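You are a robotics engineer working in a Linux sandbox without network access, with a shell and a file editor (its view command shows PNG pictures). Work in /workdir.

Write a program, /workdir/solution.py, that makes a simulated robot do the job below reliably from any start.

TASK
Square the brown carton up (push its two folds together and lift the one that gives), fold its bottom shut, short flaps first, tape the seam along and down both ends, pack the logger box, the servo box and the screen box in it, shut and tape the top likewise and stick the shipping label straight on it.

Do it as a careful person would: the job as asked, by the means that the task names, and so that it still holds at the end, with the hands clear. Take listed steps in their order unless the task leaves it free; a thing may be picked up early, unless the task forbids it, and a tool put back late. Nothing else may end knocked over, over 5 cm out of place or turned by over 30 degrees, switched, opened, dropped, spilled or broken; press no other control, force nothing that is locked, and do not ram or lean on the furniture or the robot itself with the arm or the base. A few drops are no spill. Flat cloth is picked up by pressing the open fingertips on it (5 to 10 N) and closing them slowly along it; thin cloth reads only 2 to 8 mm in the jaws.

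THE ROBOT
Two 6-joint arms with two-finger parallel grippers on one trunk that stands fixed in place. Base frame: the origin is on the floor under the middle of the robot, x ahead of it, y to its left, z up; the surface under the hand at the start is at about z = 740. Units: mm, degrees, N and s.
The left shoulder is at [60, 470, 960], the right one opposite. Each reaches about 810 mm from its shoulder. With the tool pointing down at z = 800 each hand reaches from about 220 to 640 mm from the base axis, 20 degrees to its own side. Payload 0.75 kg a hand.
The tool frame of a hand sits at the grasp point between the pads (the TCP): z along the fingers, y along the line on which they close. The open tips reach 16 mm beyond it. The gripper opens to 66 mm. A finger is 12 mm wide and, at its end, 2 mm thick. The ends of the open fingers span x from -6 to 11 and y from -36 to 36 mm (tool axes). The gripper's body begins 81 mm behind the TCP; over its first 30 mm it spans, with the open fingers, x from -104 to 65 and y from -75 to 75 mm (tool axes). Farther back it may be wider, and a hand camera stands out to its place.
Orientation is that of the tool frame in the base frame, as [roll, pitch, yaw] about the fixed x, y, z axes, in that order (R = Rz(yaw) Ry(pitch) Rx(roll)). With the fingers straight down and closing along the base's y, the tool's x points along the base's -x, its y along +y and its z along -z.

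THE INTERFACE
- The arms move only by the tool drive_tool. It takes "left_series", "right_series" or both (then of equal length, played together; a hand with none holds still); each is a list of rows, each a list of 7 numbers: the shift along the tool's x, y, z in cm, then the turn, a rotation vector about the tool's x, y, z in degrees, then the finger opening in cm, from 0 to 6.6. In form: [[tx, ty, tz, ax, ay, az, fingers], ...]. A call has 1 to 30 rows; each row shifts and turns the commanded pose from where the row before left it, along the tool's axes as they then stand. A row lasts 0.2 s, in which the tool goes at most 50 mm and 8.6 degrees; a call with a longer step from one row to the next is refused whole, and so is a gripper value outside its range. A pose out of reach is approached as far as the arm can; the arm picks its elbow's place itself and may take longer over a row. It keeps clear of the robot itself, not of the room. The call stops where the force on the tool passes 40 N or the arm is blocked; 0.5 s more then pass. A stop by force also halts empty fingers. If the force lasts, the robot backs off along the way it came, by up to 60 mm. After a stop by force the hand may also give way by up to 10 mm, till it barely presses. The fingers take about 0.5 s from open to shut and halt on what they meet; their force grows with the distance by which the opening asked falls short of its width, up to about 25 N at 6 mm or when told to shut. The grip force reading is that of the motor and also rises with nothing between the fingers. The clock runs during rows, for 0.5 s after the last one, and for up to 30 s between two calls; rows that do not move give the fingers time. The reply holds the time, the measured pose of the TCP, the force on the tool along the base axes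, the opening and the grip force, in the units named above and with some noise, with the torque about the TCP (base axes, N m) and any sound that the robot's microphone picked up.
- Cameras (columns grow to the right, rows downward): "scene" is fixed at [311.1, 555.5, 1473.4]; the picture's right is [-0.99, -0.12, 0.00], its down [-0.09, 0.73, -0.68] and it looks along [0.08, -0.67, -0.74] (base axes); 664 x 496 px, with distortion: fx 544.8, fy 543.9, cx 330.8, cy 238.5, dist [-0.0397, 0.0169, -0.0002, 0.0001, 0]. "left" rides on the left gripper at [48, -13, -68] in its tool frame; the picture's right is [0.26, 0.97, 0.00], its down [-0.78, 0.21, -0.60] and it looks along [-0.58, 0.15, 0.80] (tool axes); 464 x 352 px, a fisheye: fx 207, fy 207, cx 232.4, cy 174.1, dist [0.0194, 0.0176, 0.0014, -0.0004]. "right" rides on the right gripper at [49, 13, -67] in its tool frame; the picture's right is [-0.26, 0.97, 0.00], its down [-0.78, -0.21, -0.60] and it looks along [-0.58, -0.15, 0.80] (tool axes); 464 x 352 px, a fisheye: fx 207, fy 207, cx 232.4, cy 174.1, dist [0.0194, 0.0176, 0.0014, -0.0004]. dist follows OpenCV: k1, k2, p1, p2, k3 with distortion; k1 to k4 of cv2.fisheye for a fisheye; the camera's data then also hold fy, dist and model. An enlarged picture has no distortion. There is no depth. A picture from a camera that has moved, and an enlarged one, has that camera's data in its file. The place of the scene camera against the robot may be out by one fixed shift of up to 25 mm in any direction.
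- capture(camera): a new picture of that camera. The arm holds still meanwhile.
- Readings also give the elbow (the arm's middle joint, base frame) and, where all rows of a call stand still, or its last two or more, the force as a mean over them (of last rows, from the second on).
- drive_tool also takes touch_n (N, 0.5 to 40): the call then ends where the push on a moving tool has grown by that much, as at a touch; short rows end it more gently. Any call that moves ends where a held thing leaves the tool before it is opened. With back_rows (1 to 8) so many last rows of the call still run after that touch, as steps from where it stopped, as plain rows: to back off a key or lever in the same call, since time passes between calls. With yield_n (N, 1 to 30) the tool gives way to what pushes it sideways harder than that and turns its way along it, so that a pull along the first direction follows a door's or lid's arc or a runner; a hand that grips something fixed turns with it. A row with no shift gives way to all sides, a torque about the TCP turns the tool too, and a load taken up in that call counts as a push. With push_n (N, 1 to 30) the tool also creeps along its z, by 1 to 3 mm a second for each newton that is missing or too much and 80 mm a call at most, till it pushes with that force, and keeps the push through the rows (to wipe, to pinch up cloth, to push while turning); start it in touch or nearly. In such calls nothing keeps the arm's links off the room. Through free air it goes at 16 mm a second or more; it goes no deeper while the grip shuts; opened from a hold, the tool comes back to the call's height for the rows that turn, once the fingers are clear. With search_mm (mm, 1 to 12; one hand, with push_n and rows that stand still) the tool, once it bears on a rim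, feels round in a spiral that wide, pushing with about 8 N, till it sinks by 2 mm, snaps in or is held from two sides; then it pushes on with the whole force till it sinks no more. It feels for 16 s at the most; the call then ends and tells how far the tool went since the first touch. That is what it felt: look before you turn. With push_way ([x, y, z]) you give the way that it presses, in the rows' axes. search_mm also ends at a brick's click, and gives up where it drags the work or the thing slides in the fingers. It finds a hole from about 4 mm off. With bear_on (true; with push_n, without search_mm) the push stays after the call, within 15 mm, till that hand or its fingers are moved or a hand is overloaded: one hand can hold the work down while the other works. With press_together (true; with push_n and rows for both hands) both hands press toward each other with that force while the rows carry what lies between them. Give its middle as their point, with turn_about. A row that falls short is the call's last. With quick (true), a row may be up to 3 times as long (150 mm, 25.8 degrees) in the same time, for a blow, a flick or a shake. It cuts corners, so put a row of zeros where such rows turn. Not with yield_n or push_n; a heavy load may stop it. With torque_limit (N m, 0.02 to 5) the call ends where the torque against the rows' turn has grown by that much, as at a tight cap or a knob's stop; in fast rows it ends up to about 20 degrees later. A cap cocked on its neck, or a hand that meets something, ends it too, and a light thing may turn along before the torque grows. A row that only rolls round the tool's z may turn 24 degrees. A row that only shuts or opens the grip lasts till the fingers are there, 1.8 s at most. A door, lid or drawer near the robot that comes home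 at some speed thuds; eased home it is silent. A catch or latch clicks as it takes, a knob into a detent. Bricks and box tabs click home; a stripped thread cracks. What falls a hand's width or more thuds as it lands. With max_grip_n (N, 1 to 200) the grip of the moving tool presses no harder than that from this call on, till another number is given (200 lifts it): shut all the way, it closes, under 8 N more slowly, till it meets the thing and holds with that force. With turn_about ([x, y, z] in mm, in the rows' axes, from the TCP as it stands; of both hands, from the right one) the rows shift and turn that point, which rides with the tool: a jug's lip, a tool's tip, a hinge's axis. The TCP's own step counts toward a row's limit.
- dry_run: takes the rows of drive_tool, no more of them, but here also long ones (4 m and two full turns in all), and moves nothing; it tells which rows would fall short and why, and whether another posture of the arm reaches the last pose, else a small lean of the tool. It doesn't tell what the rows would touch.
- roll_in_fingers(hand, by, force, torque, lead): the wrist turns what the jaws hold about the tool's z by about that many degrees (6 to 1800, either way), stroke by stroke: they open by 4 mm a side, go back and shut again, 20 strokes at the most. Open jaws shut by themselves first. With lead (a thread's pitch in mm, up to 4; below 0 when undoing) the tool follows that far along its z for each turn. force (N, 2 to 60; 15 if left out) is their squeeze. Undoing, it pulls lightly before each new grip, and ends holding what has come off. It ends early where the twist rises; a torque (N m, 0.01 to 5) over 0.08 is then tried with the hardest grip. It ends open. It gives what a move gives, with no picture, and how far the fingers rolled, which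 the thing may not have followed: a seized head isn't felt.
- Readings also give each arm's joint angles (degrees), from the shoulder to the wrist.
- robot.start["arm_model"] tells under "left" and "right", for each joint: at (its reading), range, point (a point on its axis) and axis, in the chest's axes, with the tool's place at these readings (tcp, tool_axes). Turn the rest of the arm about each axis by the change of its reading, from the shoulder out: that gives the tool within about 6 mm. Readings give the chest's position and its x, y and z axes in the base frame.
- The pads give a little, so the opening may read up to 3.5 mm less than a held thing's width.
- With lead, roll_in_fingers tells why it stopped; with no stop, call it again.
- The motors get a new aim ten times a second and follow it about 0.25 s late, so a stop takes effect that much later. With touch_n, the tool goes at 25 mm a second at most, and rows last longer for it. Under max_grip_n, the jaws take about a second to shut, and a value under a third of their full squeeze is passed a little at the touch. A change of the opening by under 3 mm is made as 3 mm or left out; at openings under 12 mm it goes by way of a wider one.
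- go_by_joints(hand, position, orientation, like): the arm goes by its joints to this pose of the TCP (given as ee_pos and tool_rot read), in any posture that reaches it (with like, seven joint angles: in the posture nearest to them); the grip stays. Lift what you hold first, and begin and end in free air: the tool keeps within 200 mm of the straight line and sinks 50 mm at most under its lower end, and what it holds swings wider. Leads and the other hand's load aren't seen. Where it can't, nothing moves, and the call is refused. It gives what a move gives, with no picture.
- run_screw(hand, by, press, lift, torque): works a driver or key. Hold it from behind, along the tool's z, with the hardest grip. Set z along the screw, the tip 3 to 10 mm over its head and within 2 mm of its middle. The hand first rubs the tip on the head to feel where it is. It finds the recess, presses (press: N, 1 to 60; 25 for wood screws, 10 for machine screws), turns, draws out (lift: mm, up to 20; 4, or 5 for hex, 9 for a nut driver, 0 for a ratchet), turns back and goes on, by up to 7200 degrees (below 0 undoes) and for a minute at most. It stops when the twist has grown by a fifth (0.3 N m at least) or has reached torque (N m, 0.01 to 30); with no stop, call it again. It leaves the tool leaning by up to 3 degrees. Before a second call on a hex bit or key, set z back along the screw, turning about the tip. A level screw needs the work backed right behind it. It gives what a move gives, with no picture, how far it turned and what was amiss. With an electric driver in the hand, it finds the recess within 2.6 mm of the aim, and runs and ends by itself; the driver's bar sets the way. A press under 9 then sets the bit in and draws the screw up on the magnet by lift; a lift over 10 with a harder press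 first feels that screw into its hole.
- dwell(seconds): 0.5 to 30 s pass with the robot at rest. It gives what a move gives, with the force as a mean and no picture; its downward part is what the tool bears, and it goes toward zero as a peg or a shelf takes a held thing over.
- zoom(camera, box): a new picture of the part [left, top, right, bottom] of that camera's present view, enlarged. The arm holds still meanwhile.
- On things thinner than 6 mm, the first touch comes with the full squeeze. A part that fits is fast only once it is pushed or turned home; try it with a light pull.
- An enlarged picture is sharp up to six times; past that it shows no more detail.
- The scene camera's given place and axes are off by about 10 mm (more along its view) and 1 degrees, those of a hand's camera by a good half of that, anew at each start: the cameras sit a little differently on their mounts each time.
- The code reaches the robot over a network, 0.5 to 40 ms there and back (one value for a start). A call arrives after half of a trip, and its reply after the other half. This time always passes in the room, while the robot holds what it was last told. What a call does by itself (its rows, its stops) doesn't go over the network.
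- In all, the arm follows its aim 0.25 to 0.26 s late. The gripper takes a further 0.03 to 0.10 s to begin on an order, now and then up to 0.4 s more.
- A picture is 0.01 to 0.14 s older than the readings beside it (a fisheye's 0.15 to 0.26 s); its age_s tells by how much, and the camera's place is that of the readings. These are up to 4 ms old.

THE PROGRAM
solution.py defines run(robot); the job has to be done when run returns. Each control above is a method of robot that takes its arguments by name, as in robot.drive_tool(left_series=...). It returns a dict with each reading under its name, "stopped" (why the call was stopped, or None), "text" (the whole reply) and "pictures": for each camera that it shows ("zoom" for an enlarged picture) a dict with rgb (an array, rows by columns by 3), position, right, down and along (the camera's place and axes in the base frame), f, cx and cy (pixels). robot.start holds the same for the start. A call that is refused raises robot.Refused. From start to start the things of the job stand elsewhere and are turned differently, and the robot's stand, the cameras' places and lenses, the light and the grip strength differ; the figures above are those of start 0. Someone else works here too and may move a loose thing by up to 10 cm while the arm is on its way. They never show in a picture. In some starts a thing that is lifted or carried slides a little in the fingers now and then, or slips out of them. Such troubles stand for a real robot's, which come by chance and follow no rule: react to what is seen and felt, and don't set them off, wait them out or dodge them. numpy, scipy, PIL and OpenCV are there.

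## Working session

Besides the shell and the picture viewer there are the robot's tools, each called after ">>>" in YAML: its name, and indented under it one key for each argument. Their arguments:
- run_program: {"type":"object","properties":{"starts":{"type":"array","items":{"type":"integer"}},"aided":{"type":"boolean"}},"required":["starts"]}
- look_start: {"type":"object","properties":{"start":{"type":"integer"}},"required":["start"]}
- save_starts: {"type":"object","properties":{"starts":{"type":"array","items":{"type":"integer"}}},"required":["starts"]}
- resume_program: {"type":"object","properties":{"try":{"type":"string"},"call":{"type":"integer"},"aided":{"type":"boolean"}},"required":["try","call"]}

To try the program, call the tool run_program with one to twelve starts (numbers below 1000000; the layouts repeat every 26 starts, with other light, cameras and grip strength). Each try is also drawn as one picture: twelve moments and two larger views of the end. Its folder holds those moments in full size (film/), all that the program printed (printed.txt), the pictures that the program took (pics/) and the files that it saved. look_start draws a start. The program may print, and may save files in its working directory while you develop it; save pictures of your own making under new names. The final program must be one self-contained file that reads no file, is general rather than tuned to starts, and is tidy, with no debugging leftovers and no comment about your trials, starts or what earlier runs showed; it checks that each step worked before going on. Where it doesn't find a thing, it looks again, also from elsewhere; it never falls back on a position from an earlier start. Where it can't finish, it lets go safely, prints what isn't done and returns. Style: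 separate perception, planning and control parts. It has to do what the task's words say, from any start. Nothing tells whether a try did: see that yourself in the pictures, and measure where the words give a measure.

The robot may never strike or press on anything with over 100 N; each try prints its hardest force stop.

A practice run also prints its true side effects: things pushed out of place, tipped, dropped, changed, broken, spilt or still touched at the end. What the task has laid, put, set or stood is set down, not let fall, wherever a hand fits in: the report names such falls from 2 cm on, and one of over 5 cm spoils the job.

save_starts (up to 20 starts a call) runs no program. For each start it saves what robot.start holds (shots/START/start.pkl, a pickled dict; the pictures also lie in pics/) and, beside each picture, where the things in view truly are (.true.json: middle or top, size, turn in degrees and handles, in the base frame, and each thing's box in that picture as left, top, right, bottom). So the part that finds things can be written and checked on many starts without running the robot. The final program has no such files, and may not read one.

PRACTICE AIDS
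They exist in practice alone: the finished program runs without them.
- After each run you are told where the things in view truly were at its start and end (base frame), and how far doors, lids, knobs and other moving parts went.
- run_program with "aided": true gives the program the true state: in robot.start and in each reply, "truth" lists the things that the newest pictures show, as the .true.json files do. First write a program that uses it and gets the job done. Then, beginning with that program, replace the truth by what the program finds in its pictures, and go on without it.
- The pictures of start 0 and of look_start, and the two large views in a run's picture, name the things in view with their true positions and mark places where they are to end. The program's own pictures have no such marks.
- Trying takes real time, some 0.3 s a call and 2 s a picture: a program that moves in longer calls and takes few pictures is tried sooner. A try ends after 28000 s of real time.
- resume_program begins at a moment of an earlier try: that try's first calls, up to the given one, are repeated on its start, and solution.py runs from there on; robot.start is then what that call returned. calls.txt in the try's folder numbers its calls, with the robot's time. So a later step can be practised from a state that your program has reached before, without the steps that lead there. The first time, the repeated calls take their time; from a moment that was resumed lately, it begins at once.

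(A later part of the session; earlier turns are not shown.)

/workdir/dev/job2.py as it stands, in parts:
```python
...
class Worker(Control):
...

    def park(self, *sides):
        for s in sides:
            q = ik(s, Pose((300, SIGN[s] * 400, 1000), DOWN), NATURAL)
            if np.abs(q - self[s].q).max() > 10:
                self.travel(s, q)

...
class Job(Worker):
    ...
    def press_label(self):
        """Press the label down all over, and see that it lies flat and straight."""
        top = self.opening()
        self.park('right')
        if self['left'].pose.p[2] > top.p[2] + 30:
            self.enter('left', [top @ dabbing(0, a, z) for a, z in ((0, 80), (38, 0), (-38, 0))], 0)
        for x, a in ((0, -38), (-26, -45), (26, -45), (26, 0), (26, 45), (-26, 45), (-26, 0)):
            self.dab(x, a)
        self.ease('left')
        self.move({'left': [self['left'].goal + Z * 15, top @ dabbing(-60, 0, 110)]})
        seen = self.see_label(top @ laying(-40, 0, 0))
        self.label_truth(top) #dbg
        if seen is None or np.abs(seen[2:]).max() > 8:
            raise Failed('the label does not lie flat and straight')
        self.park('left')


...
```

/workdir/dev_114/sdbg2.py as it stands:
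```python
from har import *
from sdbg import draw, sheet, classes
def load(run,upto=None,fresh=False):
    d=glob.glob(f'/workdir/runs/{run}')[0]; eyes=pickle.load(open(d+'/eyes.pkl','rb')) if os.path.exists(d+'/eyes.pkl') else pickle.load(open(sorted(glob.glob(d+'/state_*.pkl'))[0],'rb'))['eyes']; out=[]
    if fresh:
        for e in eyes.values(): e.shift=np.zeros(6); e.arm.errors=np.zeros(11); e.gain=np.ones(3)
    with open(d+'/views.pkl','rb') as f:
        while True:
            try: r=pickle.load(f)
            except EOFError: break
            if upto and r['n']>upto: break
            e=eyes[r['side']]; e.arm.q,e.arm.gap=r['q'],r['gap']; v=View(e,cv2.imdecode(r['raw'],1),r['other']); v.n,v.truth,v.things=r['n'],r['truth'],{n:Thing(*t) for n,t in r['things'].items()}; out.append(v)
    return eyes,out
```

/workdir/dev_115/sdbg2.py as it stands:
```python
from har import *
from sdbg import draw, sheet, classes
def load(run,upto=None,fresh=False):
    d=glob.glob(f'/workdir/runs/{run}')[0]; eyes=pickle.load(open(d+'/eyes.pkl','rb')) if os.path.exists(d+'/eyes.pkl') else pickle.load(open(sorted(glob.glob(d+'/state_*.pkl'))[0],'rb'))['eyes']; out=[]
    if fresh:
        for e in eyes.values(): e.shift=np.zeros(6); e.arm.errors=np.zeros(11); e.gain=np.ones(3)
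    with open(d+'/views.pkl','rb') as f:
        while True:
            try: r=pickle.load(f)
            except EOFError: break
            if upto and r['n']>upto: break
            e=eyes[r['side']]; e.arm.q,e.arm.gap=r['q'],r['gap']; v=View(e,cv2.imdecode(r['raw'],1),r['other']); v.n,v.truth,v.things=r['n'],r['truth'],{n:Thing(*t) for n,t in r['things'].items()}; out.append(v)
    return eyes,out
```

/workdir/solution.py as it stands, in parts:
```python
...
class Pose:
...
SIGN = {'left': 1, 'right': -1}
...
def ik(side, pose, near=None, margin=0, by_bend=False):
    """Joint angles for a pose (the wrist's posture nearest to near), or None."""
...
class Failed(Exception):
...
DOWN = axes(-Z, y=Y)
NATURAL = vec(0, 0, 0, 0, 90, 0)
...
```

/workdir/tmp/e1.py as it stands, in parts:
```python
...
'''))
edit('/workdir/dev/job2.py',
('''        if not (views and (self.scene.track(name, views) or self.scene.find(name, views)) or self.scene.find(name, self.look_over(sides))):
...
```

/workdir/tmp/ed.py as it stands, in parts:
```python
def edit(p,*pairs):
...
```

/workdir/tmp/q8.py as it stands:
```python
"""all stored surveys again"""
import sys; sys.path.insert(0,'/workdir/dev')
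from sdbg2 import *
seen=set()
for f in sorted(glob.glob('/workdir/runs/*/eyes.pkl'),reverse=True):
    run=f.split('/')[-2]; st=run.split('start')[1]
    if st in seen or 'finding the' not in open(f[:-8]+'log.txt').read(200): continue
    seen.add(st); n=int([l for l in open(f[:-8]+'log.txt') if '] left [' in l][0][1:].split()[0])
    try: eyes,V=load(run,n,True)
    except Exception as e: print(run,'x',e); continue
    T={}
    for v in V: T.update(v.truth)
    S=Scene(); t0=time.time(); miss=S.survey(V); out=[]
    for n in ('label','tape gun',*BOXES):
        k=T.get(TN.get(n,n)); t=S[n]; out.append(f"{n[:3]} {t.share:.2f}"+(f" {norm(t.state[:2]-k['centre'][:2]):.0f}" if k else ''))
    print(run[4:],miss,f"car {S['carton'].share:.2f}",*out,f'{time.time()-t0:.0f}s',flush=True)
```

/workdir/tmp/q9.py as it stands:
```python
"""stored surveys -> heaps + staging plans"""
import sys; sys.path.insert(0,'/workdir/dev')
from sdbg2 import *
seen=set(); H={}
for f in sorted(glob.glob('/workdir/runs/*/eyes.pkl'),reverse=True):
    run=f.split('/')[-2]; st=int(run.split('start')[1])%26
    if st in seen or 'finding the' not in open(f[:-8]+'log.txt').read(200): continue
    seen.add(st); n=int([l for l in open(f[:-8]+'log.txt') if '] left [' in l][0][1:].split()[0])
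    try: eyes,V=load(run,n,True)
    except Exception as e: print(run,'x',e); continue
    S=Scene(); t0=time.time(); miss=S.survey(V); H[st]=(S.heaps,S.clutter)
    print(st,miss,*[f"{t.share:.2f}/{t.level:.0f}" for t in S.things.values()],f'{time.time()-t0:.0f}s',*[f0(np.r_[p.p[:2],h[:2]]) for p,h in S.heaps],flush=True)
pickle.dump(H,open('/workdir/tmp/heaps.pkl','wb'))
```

View /workdir/runs/122_start1058/film.png

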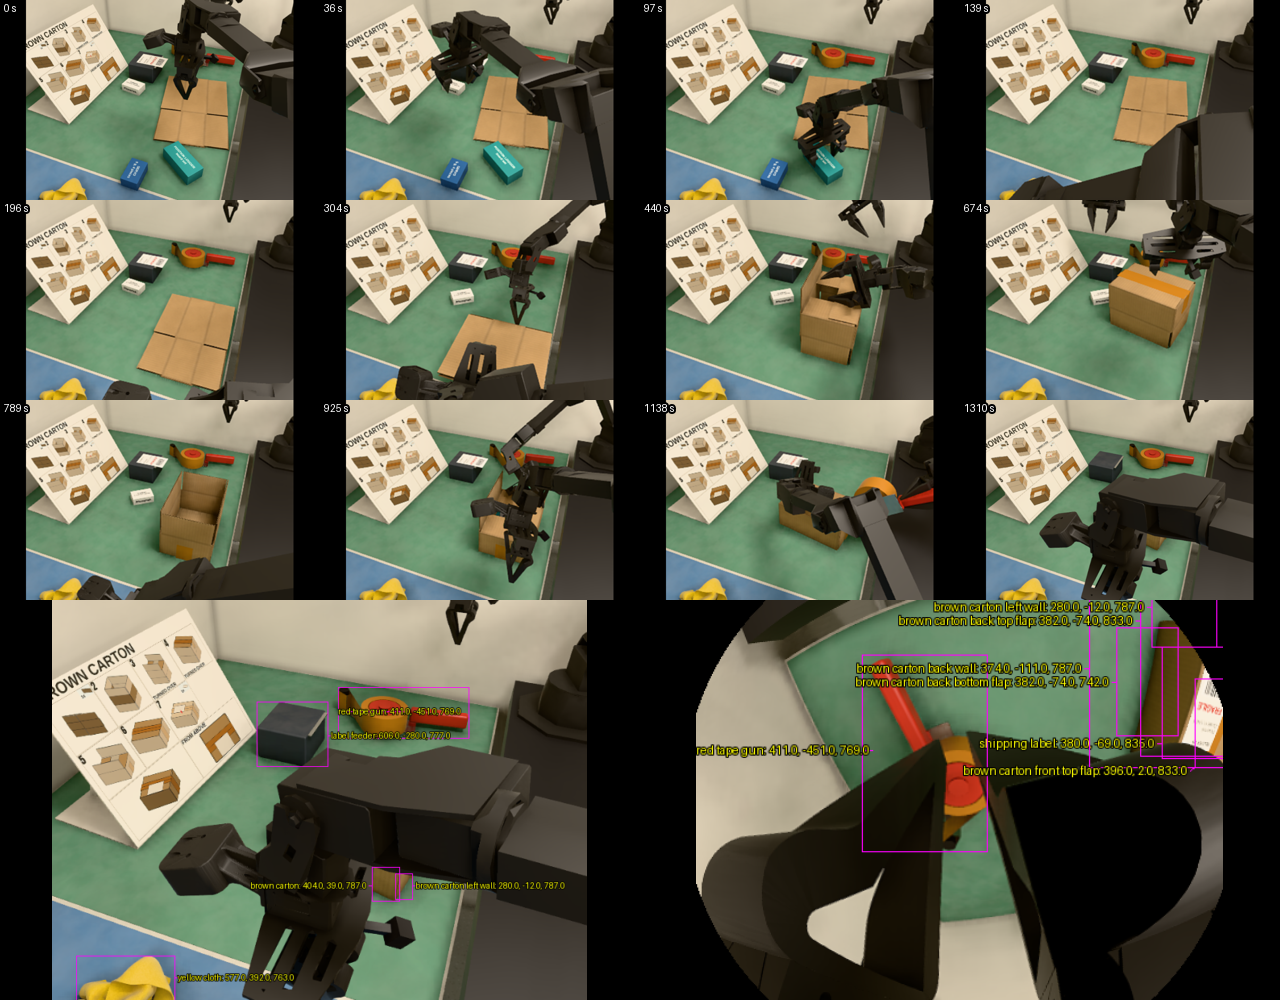

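```bash
cd /workdir && cp solution.py good_122.py && rm -rf dev_122 && cp -r dev dev_122 && ls runs/122_start1058 runs/122_start1058/film | head -40; du -sh runs; df -h . | tail -1
```

```text
runs/122_start1058:
calls.txt
film
film.png
pics
printed.txt
solution.py

runs/122_start1058/film:
00_0s.png
01_36s.png
02_97s.png
03_139s.png
04_196s.png
05_304s.png
06_440s.png
07_674s.png
08_789s.png
09_925s.png
10_1138s.png
11_1310s.png
42G	runs
/dev/vda        252G   44G   38G  55% /
```

```bash
cd /workdir; echo; grep -n "runs/" tmp/q8.py tmp/q9.py tmp/fake2.py | cut -c1-200; du -s runs/* | awk '{split($2,a,"/"); split(a[2],b,"_"); s[int(b[1]/10)]+=$1} END{for(k in s) print k*10, int(s[k]/1e6)" GB"}' | sort -n | tr '\n' ';'
```

```text
tmp/q8.py:5:for f in sorted(glob.glob('/workdir/runs/*/eyes.pkl'),reverse=True):
tmp/q9.py:5:for f in sorted(glob.glob('/workdir/runs/*/eyes.pkl'),reverse=True):
0 0 GB;10 0 GB;20 0 GB;30 0 GB;40 0 GB;50 0 GB;60 0 GB;70 0 GB;80 0 GB;90 3 GB;100 3 GB;110 35 GB;120 0 GB;
```

```bash
cd /workdir && cat dev/ways.py
```

```text
from see import *
from itertools import islice, product
from functools import cache

DOWN = axes(-Z, y=Y)
NATURAL = vec(0, 0, 0, 0, 90, 0)
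OTHER = {'left': 'right', 'right': 'left'}
SURVEY = {'left': [(19, 30, 86, 48, 50, 141), (17, 38, 80, -123, -70, 12), (41, 7, 131, 92, 13, -102), (75, 21, 101, -36, 40, -80),
                   (82, 35, 69, -32, 68, 104), (46, 47, 61, 53, 77, 50)],
          'right': [(-3, 27, 91, 16, 100, -99), (-2, -40, 156, 60, 52, -28), (52, 13, 119, 126, -49, 88), (69, -16, 144, -56, 40, -30),
                    (77, 32, 84, -30, 89, 89), (29, 28, 72, 40, 92, 105)]}
PATCHES = {'left': [(560, 20, -35), (460, 190, -30), (360, 480, 0)], 'right': [(570, -170, 30), (480, -330, 10), (440, -500, 0)]}
FLAT = Pose((324, 80, TABLE), turn(-90 * Z))
WORK = [(Pose((335, 40, TABLE)), vec(150, 320, 100)), (Pose((330, -275, TABLE)), vec(45, 55, 100))]


def finger(point, R, y=0, back=0):
    """Tool pose with these axes that puts the point of a finger, y from the middle and back from its end, at point."""
    return Pose(point - R @ vec(0, y, 16 - back), R)


def lookout(side, target, bearing, distance, dip, slew):
    """Tool pose from which the hand's camera sees the target beside the fingers."""
    R = turn(Z * (bearing + slew)) @ turn(Y * (dip - 76)) @ DOWN
    return Pose(target - distance * turn(Z * bearing) @ vec(cosd(dip), 0, -sind(dip)) - R @ vec(48, -13 * SIGN[side], -68), R)


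def bearing(side, point):
    d = point - shoulder(side)
    return atand(d[1], d[0])


def path_room(side, poses, blocks, gap, held=np.zeros((0, 3))):
    """Least distance of the hand, of the points that it holds and of the arm from the blocks along a path."""
    least = np.inf
    for pose in filled(poses):
        q = ik(side, pose, None, None)
        if q is None:
            return -np.inf
        points = np.vstack([hand_points(pose, gap), np.c_[pose.at(held), np.zeros(len(held))], balls(side, q)[len(HAND_BALLS) - 1:]])
        least = min(least, clearance(points, blocks))
    return least


def corners(half):
    return np.array(list(product((-1, -.5, 0, .5, 1), (-1, 0, 1), (-1, 1)))) * half


def pad(*ys):
    """Points on the inner faces of fingers at these y."""
    return np.array([(2.5 + x * (1 + back / 14), y, 16 - back) for back in range(0, 48, 3) for x in np.linspace(-6.5, 6.5, 5) for y in ys])


def box_grasp(size, tilt, depth=16, ahead=0):
    return finger(vec(ahead + depth * sind(tilt) / 2, 0, size[2] / 2 - depth), axes(X * sind(tilt) - Z * cosd(tilt), y=Y))


class Transfer:
    """One hand's way of taking a box by a grasp (in its frame) and setting it down elsewhere.

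    It rises (and shifts aside) and descends in a straight line, and swings by the joints in between with the box's foot at height."""

    def __init__(self, side, size, grasp, start, end, height, aside, descent=35):
        self.side, self.size, self.grasp, self.end = side, size, grasp, end
        self.height = height - TABLE #dbg
        take, put = start @ grasp, end @ grasp
        lift = lambda box: box @ grasp + Z * (height + size[2] / 2 - box.p[2])
        out = (take.p - shoulder(side)) * vec(1, 1, 0)
        self.rise = [take - take.R[:, 2] * 45 + Z * 15, take, take + Z * 35 + aside]
        self.descent = [put + Z * descent if descent else lift(end), put]
        self.room, joints = posture(side, self.rise)
        self.swing = joints[-1:]
        high = [lift(start) + aside - unit(out) * np.clip(norm(out) - 500, 0, (height - TABLE - 45) / 2), lift(end)]
        for path in [[pose] for pose in high if pose.p[2] > take.p[2] + 50] + [self.descent]:
            if self.room > 0:
                room, joints = posture(side, path, self.swing[-1])
                self.room, self.swing = min(self.room, room + 10 * (len(path) == 1)), self.swing + joints[:1]

    def clear(self, blocks, receiver=()):
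        """Whether nothing is touched on the way; only the last descent may come near the receiver."""
        side, held, everything = self.side, self.grasp.local(corners(self.size / 2)), [*ROOM, *blocks, *receiver]
        legs = list(zip(self.swing, self.swing[1:]))
        return (self.room > 12 and all(len(hops(side, *leg)) == 1 for leg in legs) and path_room(side, self.rise, everything, 66) > 3
                and path_room(side, [fk(side, q) for leg in legs for q in np.linspace(*leg, 6)], everything, 55, held) > 8
                and path_room(side, self.descent, [*ROOM, *blocks], 66) > 3)


BALANCED = 30
GRIP = {'logger box': 20, 'servo box': 14, 'screen box': 12}
PACKING = {'logger box': (5, -31, 0, 13, 20), 'servo box': (24, 31, 0, 12, 5), 'screen box': (10, -31, 41, 18, 15)}


def desk(z):
    return Pose((325, 0, z))


def facing(side, box):
    """The box's pose with its x axis pointing away from the arm."""
    return box if box.R[:, 0] @ (box.p - shoulder(side)) > 0 else box @ Pose(R=turn(180 * Z))


def leeway(name, box, blocks):
    """The shift with which a box comes away, as it rises, from what stands close beside it."""
    shifts = [0 * X] + [turn(Z * angle)[:, 0] * 20 for angle in (180, 135, 225, 90, 270, 45, 315, 0)]
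    return max(shifts, key=lambda shift: min(14, clearance(footprint(name, box + shift + Z * 35), blocks)))


def plan_packing(name, box, top, blocks):
    """The best way for a box from its place into the carton whose opening is top, or None."""
    size, (x, y, z, tilt, ahead) = BOXES[name][0], PACKING[name]
    end, aside = top @ Pose((x, y, z + size[2] / 2 - 86)), leeway(name, box, blocks)
    ways = [Transfer(s, size, box_grasp(size, tilt, 12, ahead), facing(s, box), end, top.p[2] + FLAP + 17, aside, None) for s in SIDES]
    ways = [w for w in ways if w.clear(blocks, [(top - Z * 9, vec(79, 114, 84))])]
    return max(ways, key=lambda w: w.room, default=None)


def box_grasps(size, box, blocks):
    """(awkwardness, hand, the box's pose once the jaws have drawn it straight, grasp) of various ways to take a box, best first."""
    found = {}
    for side, tilt, yaw, lean, inset in product(SIDES, range(-10, 51, 10), (0, -9, 9, -17, 17), (0, -8, 8, -14, 14), (size[0] / 2, size[0] / 2 - 10, 20)):
        grasp = box_grasp(size, tilt, 15, inset - size[0] / 2)
        skew = Pose().turned(Z * yaw, grasp.p) @ Pose().turned(X * lean, grasp.p)
        start = facing(side, box) @ skew
        if norm((box.p - shoulder(side))[:2]) < 750 and (room := posture(side, [start @ grasp])[0]) > 16:
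            play, shift = max((depth((skew @ (grasp + Y * k)).at(pad(33, -33)), (Pose(), size / 2)).min(), k) for k in range(-6, 7, 2))
            start = start @ Pose(Y * shift)
            if play > 3.5 and (free := path_room(side, [start @ grasp], [*ROOM, *blocks], 66)) > 3:
                awkward = abs(tilt) + 2 * abs(yaw) + 2.5 * abs(lean) + (size[0] / 2 - inset) * .7 + 1.5 * max(0, 45 - room) + 5 * max(0, 9 - free)
                found.setdefault((side, tilt), []).append((awkward, side, start, grasp))
    best = lambda grasps: sorted(grasps, key=lambda g: g[0])
    return best(g for alike in found.values() for g in best(alike)[:3])


def plan_staging(name, box, blocks, carton, reserved, bare):
    """A way for a box to a bare spot outside the reserved blocks from which it can be packed, or None."""
    size, around = BOXES[name][0], [*blocks, *carton]
    aside = leeway(name, box, around)

    @cache
    def spots(side):
        found = []
        for x, y in product(range(280, 620, 30), range(-380, 600, 30)):
            reach = norm(vec(x, y) - shoulder(side)[:2])
            spot = stand((x, y, bearing(side, vec(x, y, 0))), TABLE + size[2] / 2)
            points = footprint(name, spot)
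            if 250 < reach < 610 and clearance(points, reserved) > 5 and clearance(points, around) > 28 and bare(points):
                found.append((norm(spot.p - box.p) + 5 * max(0, reach - 490) - 2 * min(50, clearance(points, [*blocks, *reserved])), spot))
        return list(islice((spot for _, spot in sorted(found, key=lambda f: f[0]) if plan_packing(name, spot, desk(833), blocks)), 6))

    grasps = [g for g in box_grasps(size, box, around) if abs(g[3].p[0]) < BALANCED][:24]
    ways = (Transfer(side, size, grasp, start, spot, TABLE + height, aside) for _, side, start, grasp in grasps
            for spot in spots(side) for height in (35, 65, 110, 200))
    return next((w for w in ways if w.clear(around)), None)


def plan_drawing(name, box, blocks, bare):
    """A short, low way that brings a box nearer, for one that can be taken by its end alone; or None."""
    size, aside = BOXES[name][0], leeway(name, box, blocks)
    for _, side, start, grasp in box_grasps(size, box, blocks)[:12]:
        places = (box.p - turn(Z * (bearing(side, box.p) + off))[:, 0] * far for far in (140, 110, 80, 55) for off in (0, 20, -20, 40, -40))
        for end in (stand((*p[:2], bearing(side, p)), TABLE + size[2] / 2) for p in places):
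            if abs(grasp.p[0]) >= BALANCED and clearance(points := footprint(name, end), blocks) > 16 and bare(points, 20):
                if (way := Transfer(side, size, grasp, start, end, TABLE + 35, aside)).clear(blocks):
                    return way


def plan_tipping(size, box, blocks):
    """(hand, its path) to take a box that stands on its side or end, and lean it over its edge till it tips; or None."""
    found, angle = [], atand(size[1], size[2]) + 15
    for side, way, tilt, half_turn in product(SIDES, (1, -1), (0, 15, 30, 45), (0, 180)):
        start = box @ Pose(R=turn(Z * half_turn))
        take, edge = start @ box_grasp(size, tilt, 14), start.at(0, way * size[1] / 2, -size[2] / 2)
        leaning = [take.turned(-way * a * start.R[:, 0], edge) + Z * 2 for a in (angle / 2, angle)]
        path = [take - take.R[:, 2] * 45, take, *leaning, leaning[1] - leaning[1].R[:, 2] * 45]
        lying = np.c_[start.turned(-way * 90 * start.R[:, 0], edge).at(corners(size / 2)), np.zeros(30)]
        found.append((min(posture(side, path)[0] - 8, path_room(side, path, [*ROOM, *blocks], 60), clearance(lying, blocks), 20) - tilt / 30, side, path))
    merit, *best = max(found, key=lambda f: f[0])
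    return best if merit > 0 else None


def footprint(name, box):
    return np.c_[box.at(corners(BOXES[name][0] / 2)), np.zeros(30)]


def remoteness(box):
    """How far an arm has to stretch to take a box lengthwise."""
    return min(norm((box.at(end * 140, 0, 0) - shoulder(side))[:2]) for side in SIDES for end in (1, -1))


def pushed(size, box, ends, normal, step, friction=.5):
    """Poses of a box while an upright face between two ends is moved against it step by step."""
    half, way, along = size / 2 * vec(1, 1, 9), [], ends[1] - ends[0]
    for _ in range(45):
        ends = ends + step
        touches = [(d, p, normal) for p in box.at(corners(half)[[0, 4, 24, 28]]) if 0 < (p - ends[0]) @ along < along @ along
                   and 0 < (d := (ends[0] - p) @ normal) < 5]
        for p in ends:
            inside = half - np.abs(box.local(p))
            touches.append((inside.min(), p, -np.sign(box.local(p))[inside.argmin()] * box.R[:, inside.argmin()]))
        overlap, point, into = max(touches, key=lambda t: t[0])
        if overlap > 0:
            lever, gyration = cross(Z, point - box.p), .08 * size[:2] @ size[:2]
            mobility = np.eye(3) + np.outer(lever, lever) / gyration
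            force = np.linalg.solve(mobility, step)
            force = into + cross(Z, into) * np.clip(force @ cross(Z, into) / max(force @ into, .001), -friction, friction)
            force *= overlap / max(into @ mobility @ force, .3)
            box = box.nudged(np.r_[force, Z * np.degrees(lever @ force / gyration)])
        way.append(box)
    return way


def plan_push(name, box, blocks, bare):
    """(hand, its path, the box's last pose) for one open finger to sweep a far box round by a corner, or None."""
    size, found = BOXES[name][0], []
    side = min(SIDES, key=lambda s: norm(box.p - shoulder(s)))
    for corner, way, off, tilt, swing in product(corners(size / 2)[[1, 5, 25, 29]], (1, -1), range(-30, 31, 15), (38, 50), (0, 20)):
        ahead, left, _ = (heading := turn(Z * (bearing(side, box.p) + off))).T
        touch = finger(box.at(corner) - Z * 11 + ahead * 9, heading @ turn(X * 16 * way) @ axes(X * sind(tilt) - Z * cosd(tilt), y=Y), -33 * way)
        starts = (touch - left * way * back for back in range(6, 40, 3))
        start = next((s for s in starts if depth(s.at(pad(33, -33)), (box, size / 2)).min() > 5), None)
        step = 2 * (left * way * cosd(swing) - ahead * sind(swing))
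        path = lambda k: [start + Z * 45, start, start + step * k]
        free = lambda k: posture(side, path(k))[0] > 12 and path_room(side, path(k), [*ROOM, *blocks], 66) > 4
        if start and free(15):
            low = sorted((p for p in start.at(pad(-33 * way)) if p[2] < TABLE + size[2]), key=lambda p: p @ ahead)
            poses = pushed(size, box, np.array([low[0], low[-1]]), left * way, step)
            found += [(remoteness(poses[k - 1]) + k / 5, side, path(k), poses[k - 1]) for k in (15, 25, 35, 45)
                      if clearance(p := footprint(name, poses[k - 1]), blocks) > 8 and bare(p, 12) and free(k)]
    found = [f[1:] for f in sorted(found, key=lambda f: f[0]) if f[0] < remoteness(box)][:10]
    return next((f for f in found if box_grasps(size, f[2], blocks)), found[0] if found else None)


def slide_way(start, end):
    """Poses of the flat carton on its way: it turns late, clear of what stood beside it."""
    return [start, Pose((start.p + end.p) / 2, start.toward(end, .3).R), end]


def fold_tips(side, out=0, z=0, v=0, tilt=47):
    """A shut hand at the left or right fold of the flat carton, out from it and z above the table."""
    s = SIGN[side]
    return finger(vec(75 - s * (186 + out), v, z), axes(s * X * sind(tilt) - Z * cosd(tilt), x=-Y))


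def plan_slide(start, blocks):
    """How roomy it is to clamp the flat carton between its folds, and each hand's pose on it."""
    found = []
    for v in (0, -30, 30):
        grips, worst, way = {}, 25, slide_way(start, FLAT)
        tips = {'left': [fold_tips('left', 0, 2, v)],
                'right': [finger(vec(264 + 2 * roll, v, 5), axes(-X * sind(20) - Z * cosd(20), x=roll * X)) for roll in (1, -1)]}
        options = {s: [tip.turned(Z * yaw, tip.at(TIP)) + X * SIGN[s] * -abs(yaw) / 30 for yaw in (0, 15, -15, 30, -30) for tip in tips[s]] for s in SIDES}
        for side in SIDES:
            def merit(grip):
                near = start @ (grip - X * SIGN[side] * 8)
                return min(posture(side, [near + Z * 50] + [p @ grip for p in way])[0], 25, 1.5 * path_room(side, [near, start @ grip], blocks, 0))
            grips[side] = max(options[side], key=merit)
            worst = min(worst, merit(grips[side]))
        found.append((worst - abs(v) / 10, grips))
    return max(found, key=lambda f: f[0])


HALF_WIDTH, LABEL_X = 76.75, 33
PINCH = [(135, 56, 56, 32, 38, 66), (116, 56, 55, 30, 38, 66), (106, 57, 54, 28, 38, 66), (95, 58, 49, 26, 38, 66),
         (85, 60, 44, 24, 38, 66), (77, 61, 35, 22, 38, 66), (70, 62, 27, 20, 38, 66), (66, 62, 18, 20, 38, 66),
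         (63, 62, 8, 20, 38, 66), (60, 63, -3, 20, 38, 66), (58, 67, -4, 20, 40, 60), (57, 71, -4, 20, 41, 50),
         (56, 73, -4, 20, 42, 40), (55, 73, -4, 20, 43, 29), (54, 73, -4, 20, 44, 19), (52, 73, -4, 20, 46, 9)]


TURNING = (345, 30, -92)


def bench(z):
    """Where the opening has to be for the tape gun to reach along the seam and down both ends."""
    return stand((350, -55, -102) if z > 870 else (385, -35, -104), z)


def flap_point(side, angle, r=FLAP, a=0, off=0):
    """Point on the outer face of the near (-1) or far (1) long flap, r from its crease and a along the seam."""
    return vec(side * (HALF_WIDTH - r * sind(angle) + (1.75 + off) * cosd(angle)), a, r * cosd(angle) + (1.75 + off) * sind(angle))


def across(slope):
    """Axes of the left hand when it points over the near long wall, sloping down."""
    return axes(X * cosd(slope) - Z * sind(slope), x=Y)


def iron(point, back=0, slope=24.7):
    """The open left hand with the outer face of its lower finger lying level on point."""
    return finger(point, across(slope), -35 - .4 * back, back)


RAIL = vec(0, -75, -71)


def weight(x, a, z=0):
    """The open left hand across the shut flaps: the end of its rail bears on the near one at x, its lower finger keeps the far one down."""
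    return Pose(vec(x, a, z + BOARD / 2) - across(23) @ RAIL, across(23))


def pinch(side, near, a, b, z, lean, roll, gap):
    """A hand at its end of the opening: the inner finger on the short flap, the outer one beyond the near flap, whose angle is near."""
    out, up = SIGN[side] * Y, Z * cosd(roll) + X * sind(roll)
    R = axes(-up * cosd(lean) - out * sind(lean), x=-out)
    return finger(vec(np.clip(z, 0, 60) * sind(near) - b, SIGN[side] * a, z) - (gap / 2 + 2) * cross(Y, up), R)


def plan_carry(start, end, lift):
    """Poses of the right hand that carry the open carton by its far flap, and that grasp."""
    def way(grasp):
        return [start @ grasp + Z * 70, start @ grasp] + [start.toward(end, k / 4) @ grasp + Z * lift for k in range(5)] + [end @ grasp]
    grasps = [finger(vec(HALF_WIDTH, 0, 42), axes(Y * sind(lean) - Z * cosd(lean), y=s * X)) for s in (1, -1) for lean in (0, 15, 30)]
    grasp = max(grasps, key=lambda g: min(25, posture('right', way(g))[0]) - g.R[2, 2])
    return way(grasp), grasp


def gun_grasp(tilt, skew=0):
    """The right hand on the tape gun's handle, with its camera toward the roll."""
    return Pose((-42, -17, -4), turn((X + Z) * skew) @ axes(X * sind(tilt) - Z * cosd(tilt), y=-Y))


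def plan_gun(gun, blocks):
    """(tilt, skew) of the best grasp; once lifted, the gun swings in the fingers till its handle lies between their roots."""
    def merit(way):
        path = [gun @ gun_grasp(*way) + Z * z for z in (200, 0)]
        return min(14, posture('right', path, bends=[90])[0], 1.5 * path_room('right', path, blocks, 44)) + way[0] / 8 - abs(way[1]) / 3
    return max(product((43, 34, 24, 14), (0, 4, -4, 8, -8)), key=merit)


def rolling(a, z, pitch):
    """Pose of the gun over the opening, with its roller a along the seam and at height z."""
    x, y = Y * cosd(pitch) - Z * sind(pitch), Y * sind(pitch) + Z * cosd(pitch)
    R = np.c_[x, y, cross(x, y)]
    return Pose(vec(0, a, z) - R @ ROLLER, R)


def label_grasp(skew, pitch=0, back=0, z=0):
    """The right hand, turned by skew, at the place where the label is pinched."""
    return Pose(R=turn(Z * skew)) @ finger(vec(-back, 0, z), axes(X * cosd(pitch) - Z * sind(pitch), x=Y))


def plan_label(end, blocks):
    """The turn of the hand with which it comes to the label's end clear of the blocks."""
    def merit(skew):
        path = [end @ label_grasp(skew, 13, *step) for step in ((30, 60), (30, 0), (0, 0), (40, 110))]
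        return min(20, posture('right', path)[0], path_room('right', path, blocks, 24)) - abs(skew) / 6
    return max((0, 10, 20, 30, -10, -20), key=merit)


def laying(a, z, pitch):
    """Pose over the opening of the place where the label is pinched; the label lies along the seam, on the far flap."""
    return Pose((LABEL_X, a, z + BOARD / 2), turn(90 * Z) @ turn(Y * pitch))


def dabbing(x, a, z=0):
    """The shut left hand over the opening, with its fingertips on a point of the label."""
    return finger(vec(LABEL_X + x, a, z + 2.5), axes(X * cosd(40) - Z * sind(40), x=-Y), 2)
```

```bash
cd /workdir && du -s runs/11* | sort -n | tail -4; du -sh runs/116_start140/* | sort -h | tail -4
```

```text
1422164	runs/114_start68
1501828	runs/116_start126
1624824	runs/113_start55
1712864	runs/113_start65
74M	runs/116_start140/state_7.pkl
74M	runs/116_start140/state_8.pkl
74M	runs/116_start140/state_9.pkl
74M	runs/116_start140/state_gun533.pkl
```

```bash
cd /workdir && find runs -name 'state_*.pkl' -delete; find runs -name 'key_*.pkl' -delete; du -sh runs; grep -n "overview\|self.views" dev/*.py | cut -c1-170; python - <<'E'
import sys; sys.path.insert(0,'tmp')
from ed import edit
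edit('dev/job2.py',("""    def park(self, *sides):
        for s in sides:
            q = ik(s, Pose((300, SIGN[s] * 400, 1000), DOWN), NATURAL)
""","""    def park(self, *sides, aside=400):
        for s in sides:
            q = ik(s, Pose((300, SIGN[s] * aside, 1000), DOWN), NATURAL)
"""),("""            raise Failed('the label does not lie flat and straight')
        self.park('left')
""","""            raise Failed('the label does not lie flat and straight')
        self.park('left', aside=500)
"""))
E
cp stub.py solution.py; cat dev/see.py | sed -n 1,260p
```

```text
3.4G	runs
dev/job2.py:18:        self.overview = []
dev/job2.py:218:        self.overview += self.look_over(SIDES, SURVEY)
dev/job2.py:219:        missing = self.scene.survey(self.overview)
dev/job2.py:220:        self.keep('survey', self.overview) #dbg
"""perception"""
import cv2
from functools import partial
from scipy.ndimage import map_coordinates, uniform_filter1d
from plan import *

BOARD, FLAP = 3.5, 75.0
MAT = vec(.30, .45, .336)


def colours(rgb):
    """Masks of the colours that the things of the job have, in a balanced picture."""
    h, s, v = cv2.cvtColor(cv2.GaussianBlur(rgb, (0, 0), .6), cv2.COLOR_RGB2HSV).transpose(2, 0, 1)
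    white = (s < .23) & (v > .42) & ((h < 100) | (h > 170) | (s < .15))
    card = (h > 18) & ((h < 47) & (s > .3) & (v > .2) | (h < 62) & (s > .5) & (v > .15) & (v < .5))
    return dict(card=card, teal=(h > 160) & (h < 192) & (s > .55) & (v > .12),
                blue=(h > 194) & (h < 232) & (s > .58) & (v > .1), white=white, lit=white & (v > .87 * cv2.dilate(v * white, np.ones((11, 11)))),
                red=((h < 19) | (h > 325)) & (s > .4) & (v > .06), roll=((h < 46) | (h > 345)) & (s > .48) & (v > .13),
                table=(h > 95) & (h < 230) & (s > .2) & (s < .6) & (v > .15), mat=(h > 95) & (h < 170) & (s > .2) & (s < .5) & (v > .15))


class Eye:
    """A hand's camera: its lens, its colour balance and its place on the hand."""

    def __init__(self, arm, picture):
        self.arm, self.f, self.centre = arm, vec(picture['f'], picture['fy']), vec(picture['cx'], picture['cy'])
        self.mount = arm.reading.inv() @ Pose(picture['position'], np.c_[picture['right'], picture['down'], picture['along']])
        self.shift = np.zeros(6)
        self.gain = np.ones(3)
        self.angle = np.linspace(0, 1.6, 800)
        self.radius = self.angle * np.polyval([*picture['dist'][::-1], 1], self.angle ** 2)

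    def pixels(self, q):
        r = np.hypot(q[..., 0], q[..., 1]) + 1e-9
        return q[..., :2] * (np.interp(np.arctan2(r, q[..., 2]), self.angle, self.radius) / r)[..., None] * self.f + self.centre

    def rays(self, uv):
        d = (uv - self.centre) / self.f
        r = np.linalg.norm(d, axis=-1, keepdims=True) + 1e-9
        angle = np.interp(r, self.radius, self.angle)
        return np.concatenate([d / r * np.sin(angle), np.cos(angle)], -1)

    def balance(self, views):
        """Set the colour balance by the green mat."""
        rgb = np.vstack([v.raw[::2, ::2] for v in views]).astype(np.float32) / 255
        for _ in range(2):
            mat = colours(rgb * self.gain.astype(np.float32))['mat']
            self.gain = MAT / np.median(rgb[mat], 0)
        for v in views:
            v.develop()


class View:
    """A picture, with the arm's readings and the parts of it that the robot itself does not cover."""

    def __init__(self, eye, rgb, other=None):
        self.eye, self.q, self.gap, self.slop = eye, eye.arm.q, eye.arm.gap, np.zeros(6)
        self.raw, self.other = rgb, other
        self.develop()
        self.place()
        self.cover()

    def develop(self):
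        self.rgb = (self.raw * self.eye.gain / 255).astype(np.float32)
        self.masks = colours(self.rgb)

    def place(self):
        arm = self.eye.arm
        tool, points, dirs = chain(arm.side, self.q + arm.offset)
        self.tool, self.points, self.dirs = arm.base @ tool, points[[0, 1, 2, 3, 4, 5, 0, 0]], np.vstack([dirs, X, Y])
        self.pose = (self.tool @ self.eye.mount.nudged(self.eye.shift)).nudged(self.slop)

    def cover(self):
        rows, columns = self.rgb.shape[:2]
        free = np.zeros((rows, columns), np.uint8)
        cv2.circle(free, self.eye.centre.astype(int), int(self.eye.f[0] * 1.08), 1, -1)
        free[:3] = free[rows - 25:] = 0
        self.field = free.copy()
        mount = self.eye.mount.nudged(self.eye.shift)
        free[self.eye.rays(np.indices((columns, rows)).T) @ mount.R[2] < .17] = 0
        for s in (1, -1):
            finger = (np.vstack([FINGER, FINGER[-4:] - 22 * Z]) + Y * self.gap / 2) * vec(1, s, 1)
            outline = cv2.convexHull(self.eye.pixels(mount.local(finger)).astype(np.int32))
            cv2.fillPoly(free, [outline], 0)
            cv2.polylines(free, [outline], True, 0, 9)
        for ball in () if self.other is None else self.other:
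            if self.pose.local(ball[:3])[2] > 0:
                cv2.circle(free, self.pixels(ball[:3]).astype(int), int(self.eye.f[0] * ball[3] / norm(ball[:3] - self.pose.p)) + 2, 0, -1)
        self.free = free

    def pixels(self, points):
        return self.eye.pixels(self.pose.local(points))

    def read(self, image, uv):
        return map_coordinates(image.astype(np.float32), [uv[..., 1], uv[..., 0]], order=1)


class Thing:
    """A model made of blocks. shape(state) gives (pose, half size, colour) of each; spread is how unsure the state is."""

    def __init__(self, shape, state, spread, level=TABLE, turns=()):
        self.shape, self.state, self.spread = shape, np.array(state, float), np.array(spread, float)
        self.level, self.turns, self.share = level, turns, 0

    def blocks(self, change=0):
        parts = self.shape(self.state + change)
        return np.array([b[0].p for b in parts]), np.array([b[0].R for b in parts]), np.array([b[1] for b in parts]), [b[2] for b in parts]


def stand(state, z=TABLE):
    return Pose((state[0], state[1], z), turn(Z * state[2]))


def flat(pose):
    return vec(*pose.p[:2], atand(pose.R[1, 0], pose.R[0, 0]))


def carton_slabs(skew=90., flaps=np.zeros(8)):
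    """(pose, half size) of each wall, its bottom flap and its top flap; x runs along the carton, y to its top."""
    d = vec(cosd(skew), 0, sind(skew)) * 75
    hinges = [-110 * X - d, 110 * X - d, 110 * X + d, -110 * X + d]
    slabs = []
    for i in range(4):
        a, b = hinges[i], hinges[(i + 1) % 4]
        along = unit(b - a)
        inward = cross(along, Y)
        length, height = norm(b - a) / 2, (45.5, 41.7)[i % 2]
        middle = (a + b - inward * BOARD) / 2
        slabs.append((Pose(middle, np.c_[along, Y, inward]), vec(length, height, BOARD / 2)))
        for end, fold in ((-Y, flaps[i]), (Y, flaps[i + 4])):
            out = end * cosd(fold) + inward * sind(fold)
            slabs.append((Pose(middle + end * height + out * FLAP / 2, np.c_[along, out, cross(along, out)]),
                          vec(length - BOARD, FLAP / 2, BOARD / 2)))
    return slabs


def lying_carton(state):
    """x, y and turn of the wall that lies on the table, and the angle at its folds."""
    frame = stand(state, TABLE + BOARD) @ Pose(vec(cosd(state[3]), 0, sind(state[3])) * 75)
    return [(frame @ pose, half, 'card') for pose, half in carton_slabs(state[3])]


UPRIGHT = np.c_[-Y, -Z, X]


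def placed_carton(attitude, height, lower, state):
    """x, y and turn of its middle, the angle at its folds and those of the near, right, far and left flap of one end."""
    frame = stand(state, height) @ Pose(R=attitude)
    return [(frame @ pose, half, 'card') for pose, half in carton_slabs(state[3], np.r_[state[4:], [lower] * 4])]


def box_shape(size, colour, foot, state):
    """A white box is known by its top alone, since its shaded sides take on the colour of what is around."""
    body = (stand(state, foot + size[2] / 2), vec(*size) / 2)
    return [(*body, colour)] if colour != 'lit' else [(stand(state, foot + size[2]), vec(*size[:2], .2) / 2, colour), (*body, 'dark')]


def standing_carton(attitude, height, lower, state):
    return Thing(partial(placed_carton, attitude, height, lower), state, (20, 20, 10, 2, 6, 6, 6, 6), height)


def lying_box(name, state=(0, 0, 0), foot=TABLE, order=(0, 1, 2)):
    """order tells which of its edges are now its length, width and height."""
    size, colour = BOXES[name][0][list(order)], BOXES[name][1]
    return Thing(partial(box_shape, size, colour, foot), state, (20, 20, 10), foot + size[2] - 2, range(0, 180, 10))


def first_hits(origin, rays, centres, frames, halves):
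    """Distance along each ray to each block (inf where it misses)."""
    o = np.einsum('bi,bij->bj', origin - centres, frames)[:, None]
    d = rays @ frames
    d = np.where(np.abs(d) < 1e-9, 1e-9, d)
    middle, half = -o / d, halves[:, None] / np.abs(d)
    enter, leave = (middle - half).max(2), (middle + half).min(2)
    return np.where((enter < leave) & (enter > 0), enter, np.inf)


def outline(view, centres, frames, halves, names, step=5):
    """Points where one colour ends in the view: block, place on it, pixel and outward direction."""
    eye = np.einsum('bi,bij->bj', view.pose.p - centres, frames)
    block, place, way = [], [], []
    for b, (o, h) in enumerate(zip(eye, halves)):
        for axis in np.flatnonzero((h > 4) & (names[b] != 'dark')):
            i, j = (axis + 1) % 3, (axis + 2) % 3
            n = int(np.clip(2 * h[axis] * view.eye.f[0] / norm(o) / step, 2, 30))
            for si, sj in ((1, 1), (1, -1), (-1, 1), (-1, -1)):
                if (si * o[i] > h[i]) != (sj * o[j] > h[j]):
                    p = np.zeros((n, 3))
                    p[:, axis], p[:, i], p[:, j] = np.linspace(-1, 1, n + 2)[1:-1] * h[axis], si * h[i], sj * h[j]
                    block += [b] * n
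                    way += [axis] * n
                    place.append(p)
    block, place = np.array(block), np.vstack(place)
    points = centres[block] + np.einsum('nij,nj->ni', frames[block], place)
    uv = view.pixels(points)
    along = view.pixels(points + frames[block, :, way]) - uv
    out = np.c_[-along[:, 1], along[:, 0]] / (np.linalg.norm(along, axis=1, keepdims=True) + 1e-9)
    keep = view.read(view.free, uv) > .99
    block, place, uv, out = block[keep], place[keep], uv[keep], out[keep]
    def first(offset):
        t = first_hits(view.pose.p, view.eye.rays(uv + out * offset) @ view.pose.R.T, centres, frames, halves)
        return np.where(np.isfinite(t.min(0)), t.argmin(0), -1)
    out[first(.1) == block] *= -1
    kinds = np.array([*names, ''])
    keep = (first(-.1) == block) & (kinds[first(.1)] != kinds[block]) & (kinds[first(2.5)] != kinds[block])
    return block[keep], place[keep], uv[keep], out[keep]


def edges(view, kinds, uv, out, reach):
    """How far along out each colour truly ends (pixels), and whether that could be told."""
    s = np.arange(-reach - 4, reach + 4.1, .5)
    line = uv[:, None] + out[:, None] * s[:, None]
    inside = np.zeros(line.shape[:2])
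    for kind in set(kinds):
        inside[kinds == kind] = view.read(view.masks[kind], line[kinds == kind])
    share, free = uniform_filter1d(inside, 5), uniform_filter1d(view.read(view.free, line), 9)
    score = share[:, 4:-12] * (1 - share[:, 12:-4]) * (free[:, 8:-8] > .99)
    best = (score * (1 - .3 * (s[8:-8] / reach) ** 2)).argmax(1)
    rows = np.arange(len(uv))
    offset, good = s[8:-8][best], score[rows, best] > .6
    for _ in range(2):
        near = uv[:, None] + out[:, None] * (offset[:, None] + np.linspace(-2.5, 2.5, 11))[..., None]
        profile = np.stack([view.read(view.rgb[..., c], near) for c in range(3)], -1)
        contrast = profile[:, :2].mean(1) - profile[:, -2:].mean(1)
        mix = np.einsum('nkc,nc->nk', profile - profile[:, -2:].mean(1, keepdims=True), contrast) / (np.sum(contrast ** 2, 1, keepdims=True) + 1e-9)
        offset = offset + np.clip(np.clip(mix, 0, 1)[:, 1:-1].sum(1) * .5 - 2.25, -1.5, 1.5)
    return offset, good & (np.linalg.norm(contrast, axis=1) > .06)


SLOP = vec(.5, .5, .5, .1, .1, .1)
ARM_SPREAD, MOUNT_SPREAD = vec(.6, .6, .6, 2, 1.2, 4, 2.5, 2.5, 2.5, .5, .5), vec(6, 6, 8, .6, .6, .6)


def fit(views, things, reaches, calibrate=False, slop=SLOP, around=(), doubt=1):
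    """Bring the things' outlines onto the pictures' edges; gives for each thing the share of its outline that was found."""
    hiding = [(*t.blocks()[:3], ['dark'] * len(t.blocks()[3])) for t in around]
    eyes = list(dict.fromkeys(v.eye for v in views)) if calibrate else []
    groups = [(t, 'state', t.spread * doubt) for t in things] + [(v, 'slop', slop) for v in views]
    groups += [g for e in eyes for g in ((e.arm, 'errors', ARM_SPREAD), (e, 'shift', MOUNT_SPREAD))]
    ends = np.cumsum([len(g[2]) for g in groups])
    span = {g[0]: slice(end - len(g[2]), end) for g, end in zip(groups, ends)}
    spread = np.concatenate([g[2] for g in groups]) + 1e-6
    x = np.concatenate([getattr(owner, name) for owner, name, _ in groups])
    prior = np.where(np.arange(len(x)) < ends[len(things) - 1], x, 0)
    for reach in reaches:
        parts = [t.blocks() for t in things] + hiding
        centres, frames, halves = (np.concatenate([p[k] for p in parts]) for k in range(3))
        names, owner = np.concatenate([p[3] for p in parts]), np.concatenate([[k] * len(p[3]) for k, p in enumerate(parts)])
        first = np.cumsum([0] + [len(p[3]) for p in parts])
        moves = [(k, span[t].start + i, *(a - b for a, b in zip(t.blocks(np.eye(len(t.state))[i] * .01)[:2], parts[k])))
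                 for k, t in enumerate(things) for i in np.flatnonzero(t.spread)]
        rows, errors, whose, tried = [], [], [], np.zeros(len(things))
        for v in views:
            block, place, uv, out = outline(v, centres, frames, halves, names)
            tried += np.bincount(owner[block], minlength=len(things))
            if not len(block):
                continue
            offset, good = edges(v, names[block], uv, out, reach)
            block, place, uv, out = block[good], place[good], uv[good], out[good]
            points = centres[block] + np.einsum('nij,nj->ni', frames[block], place)
```

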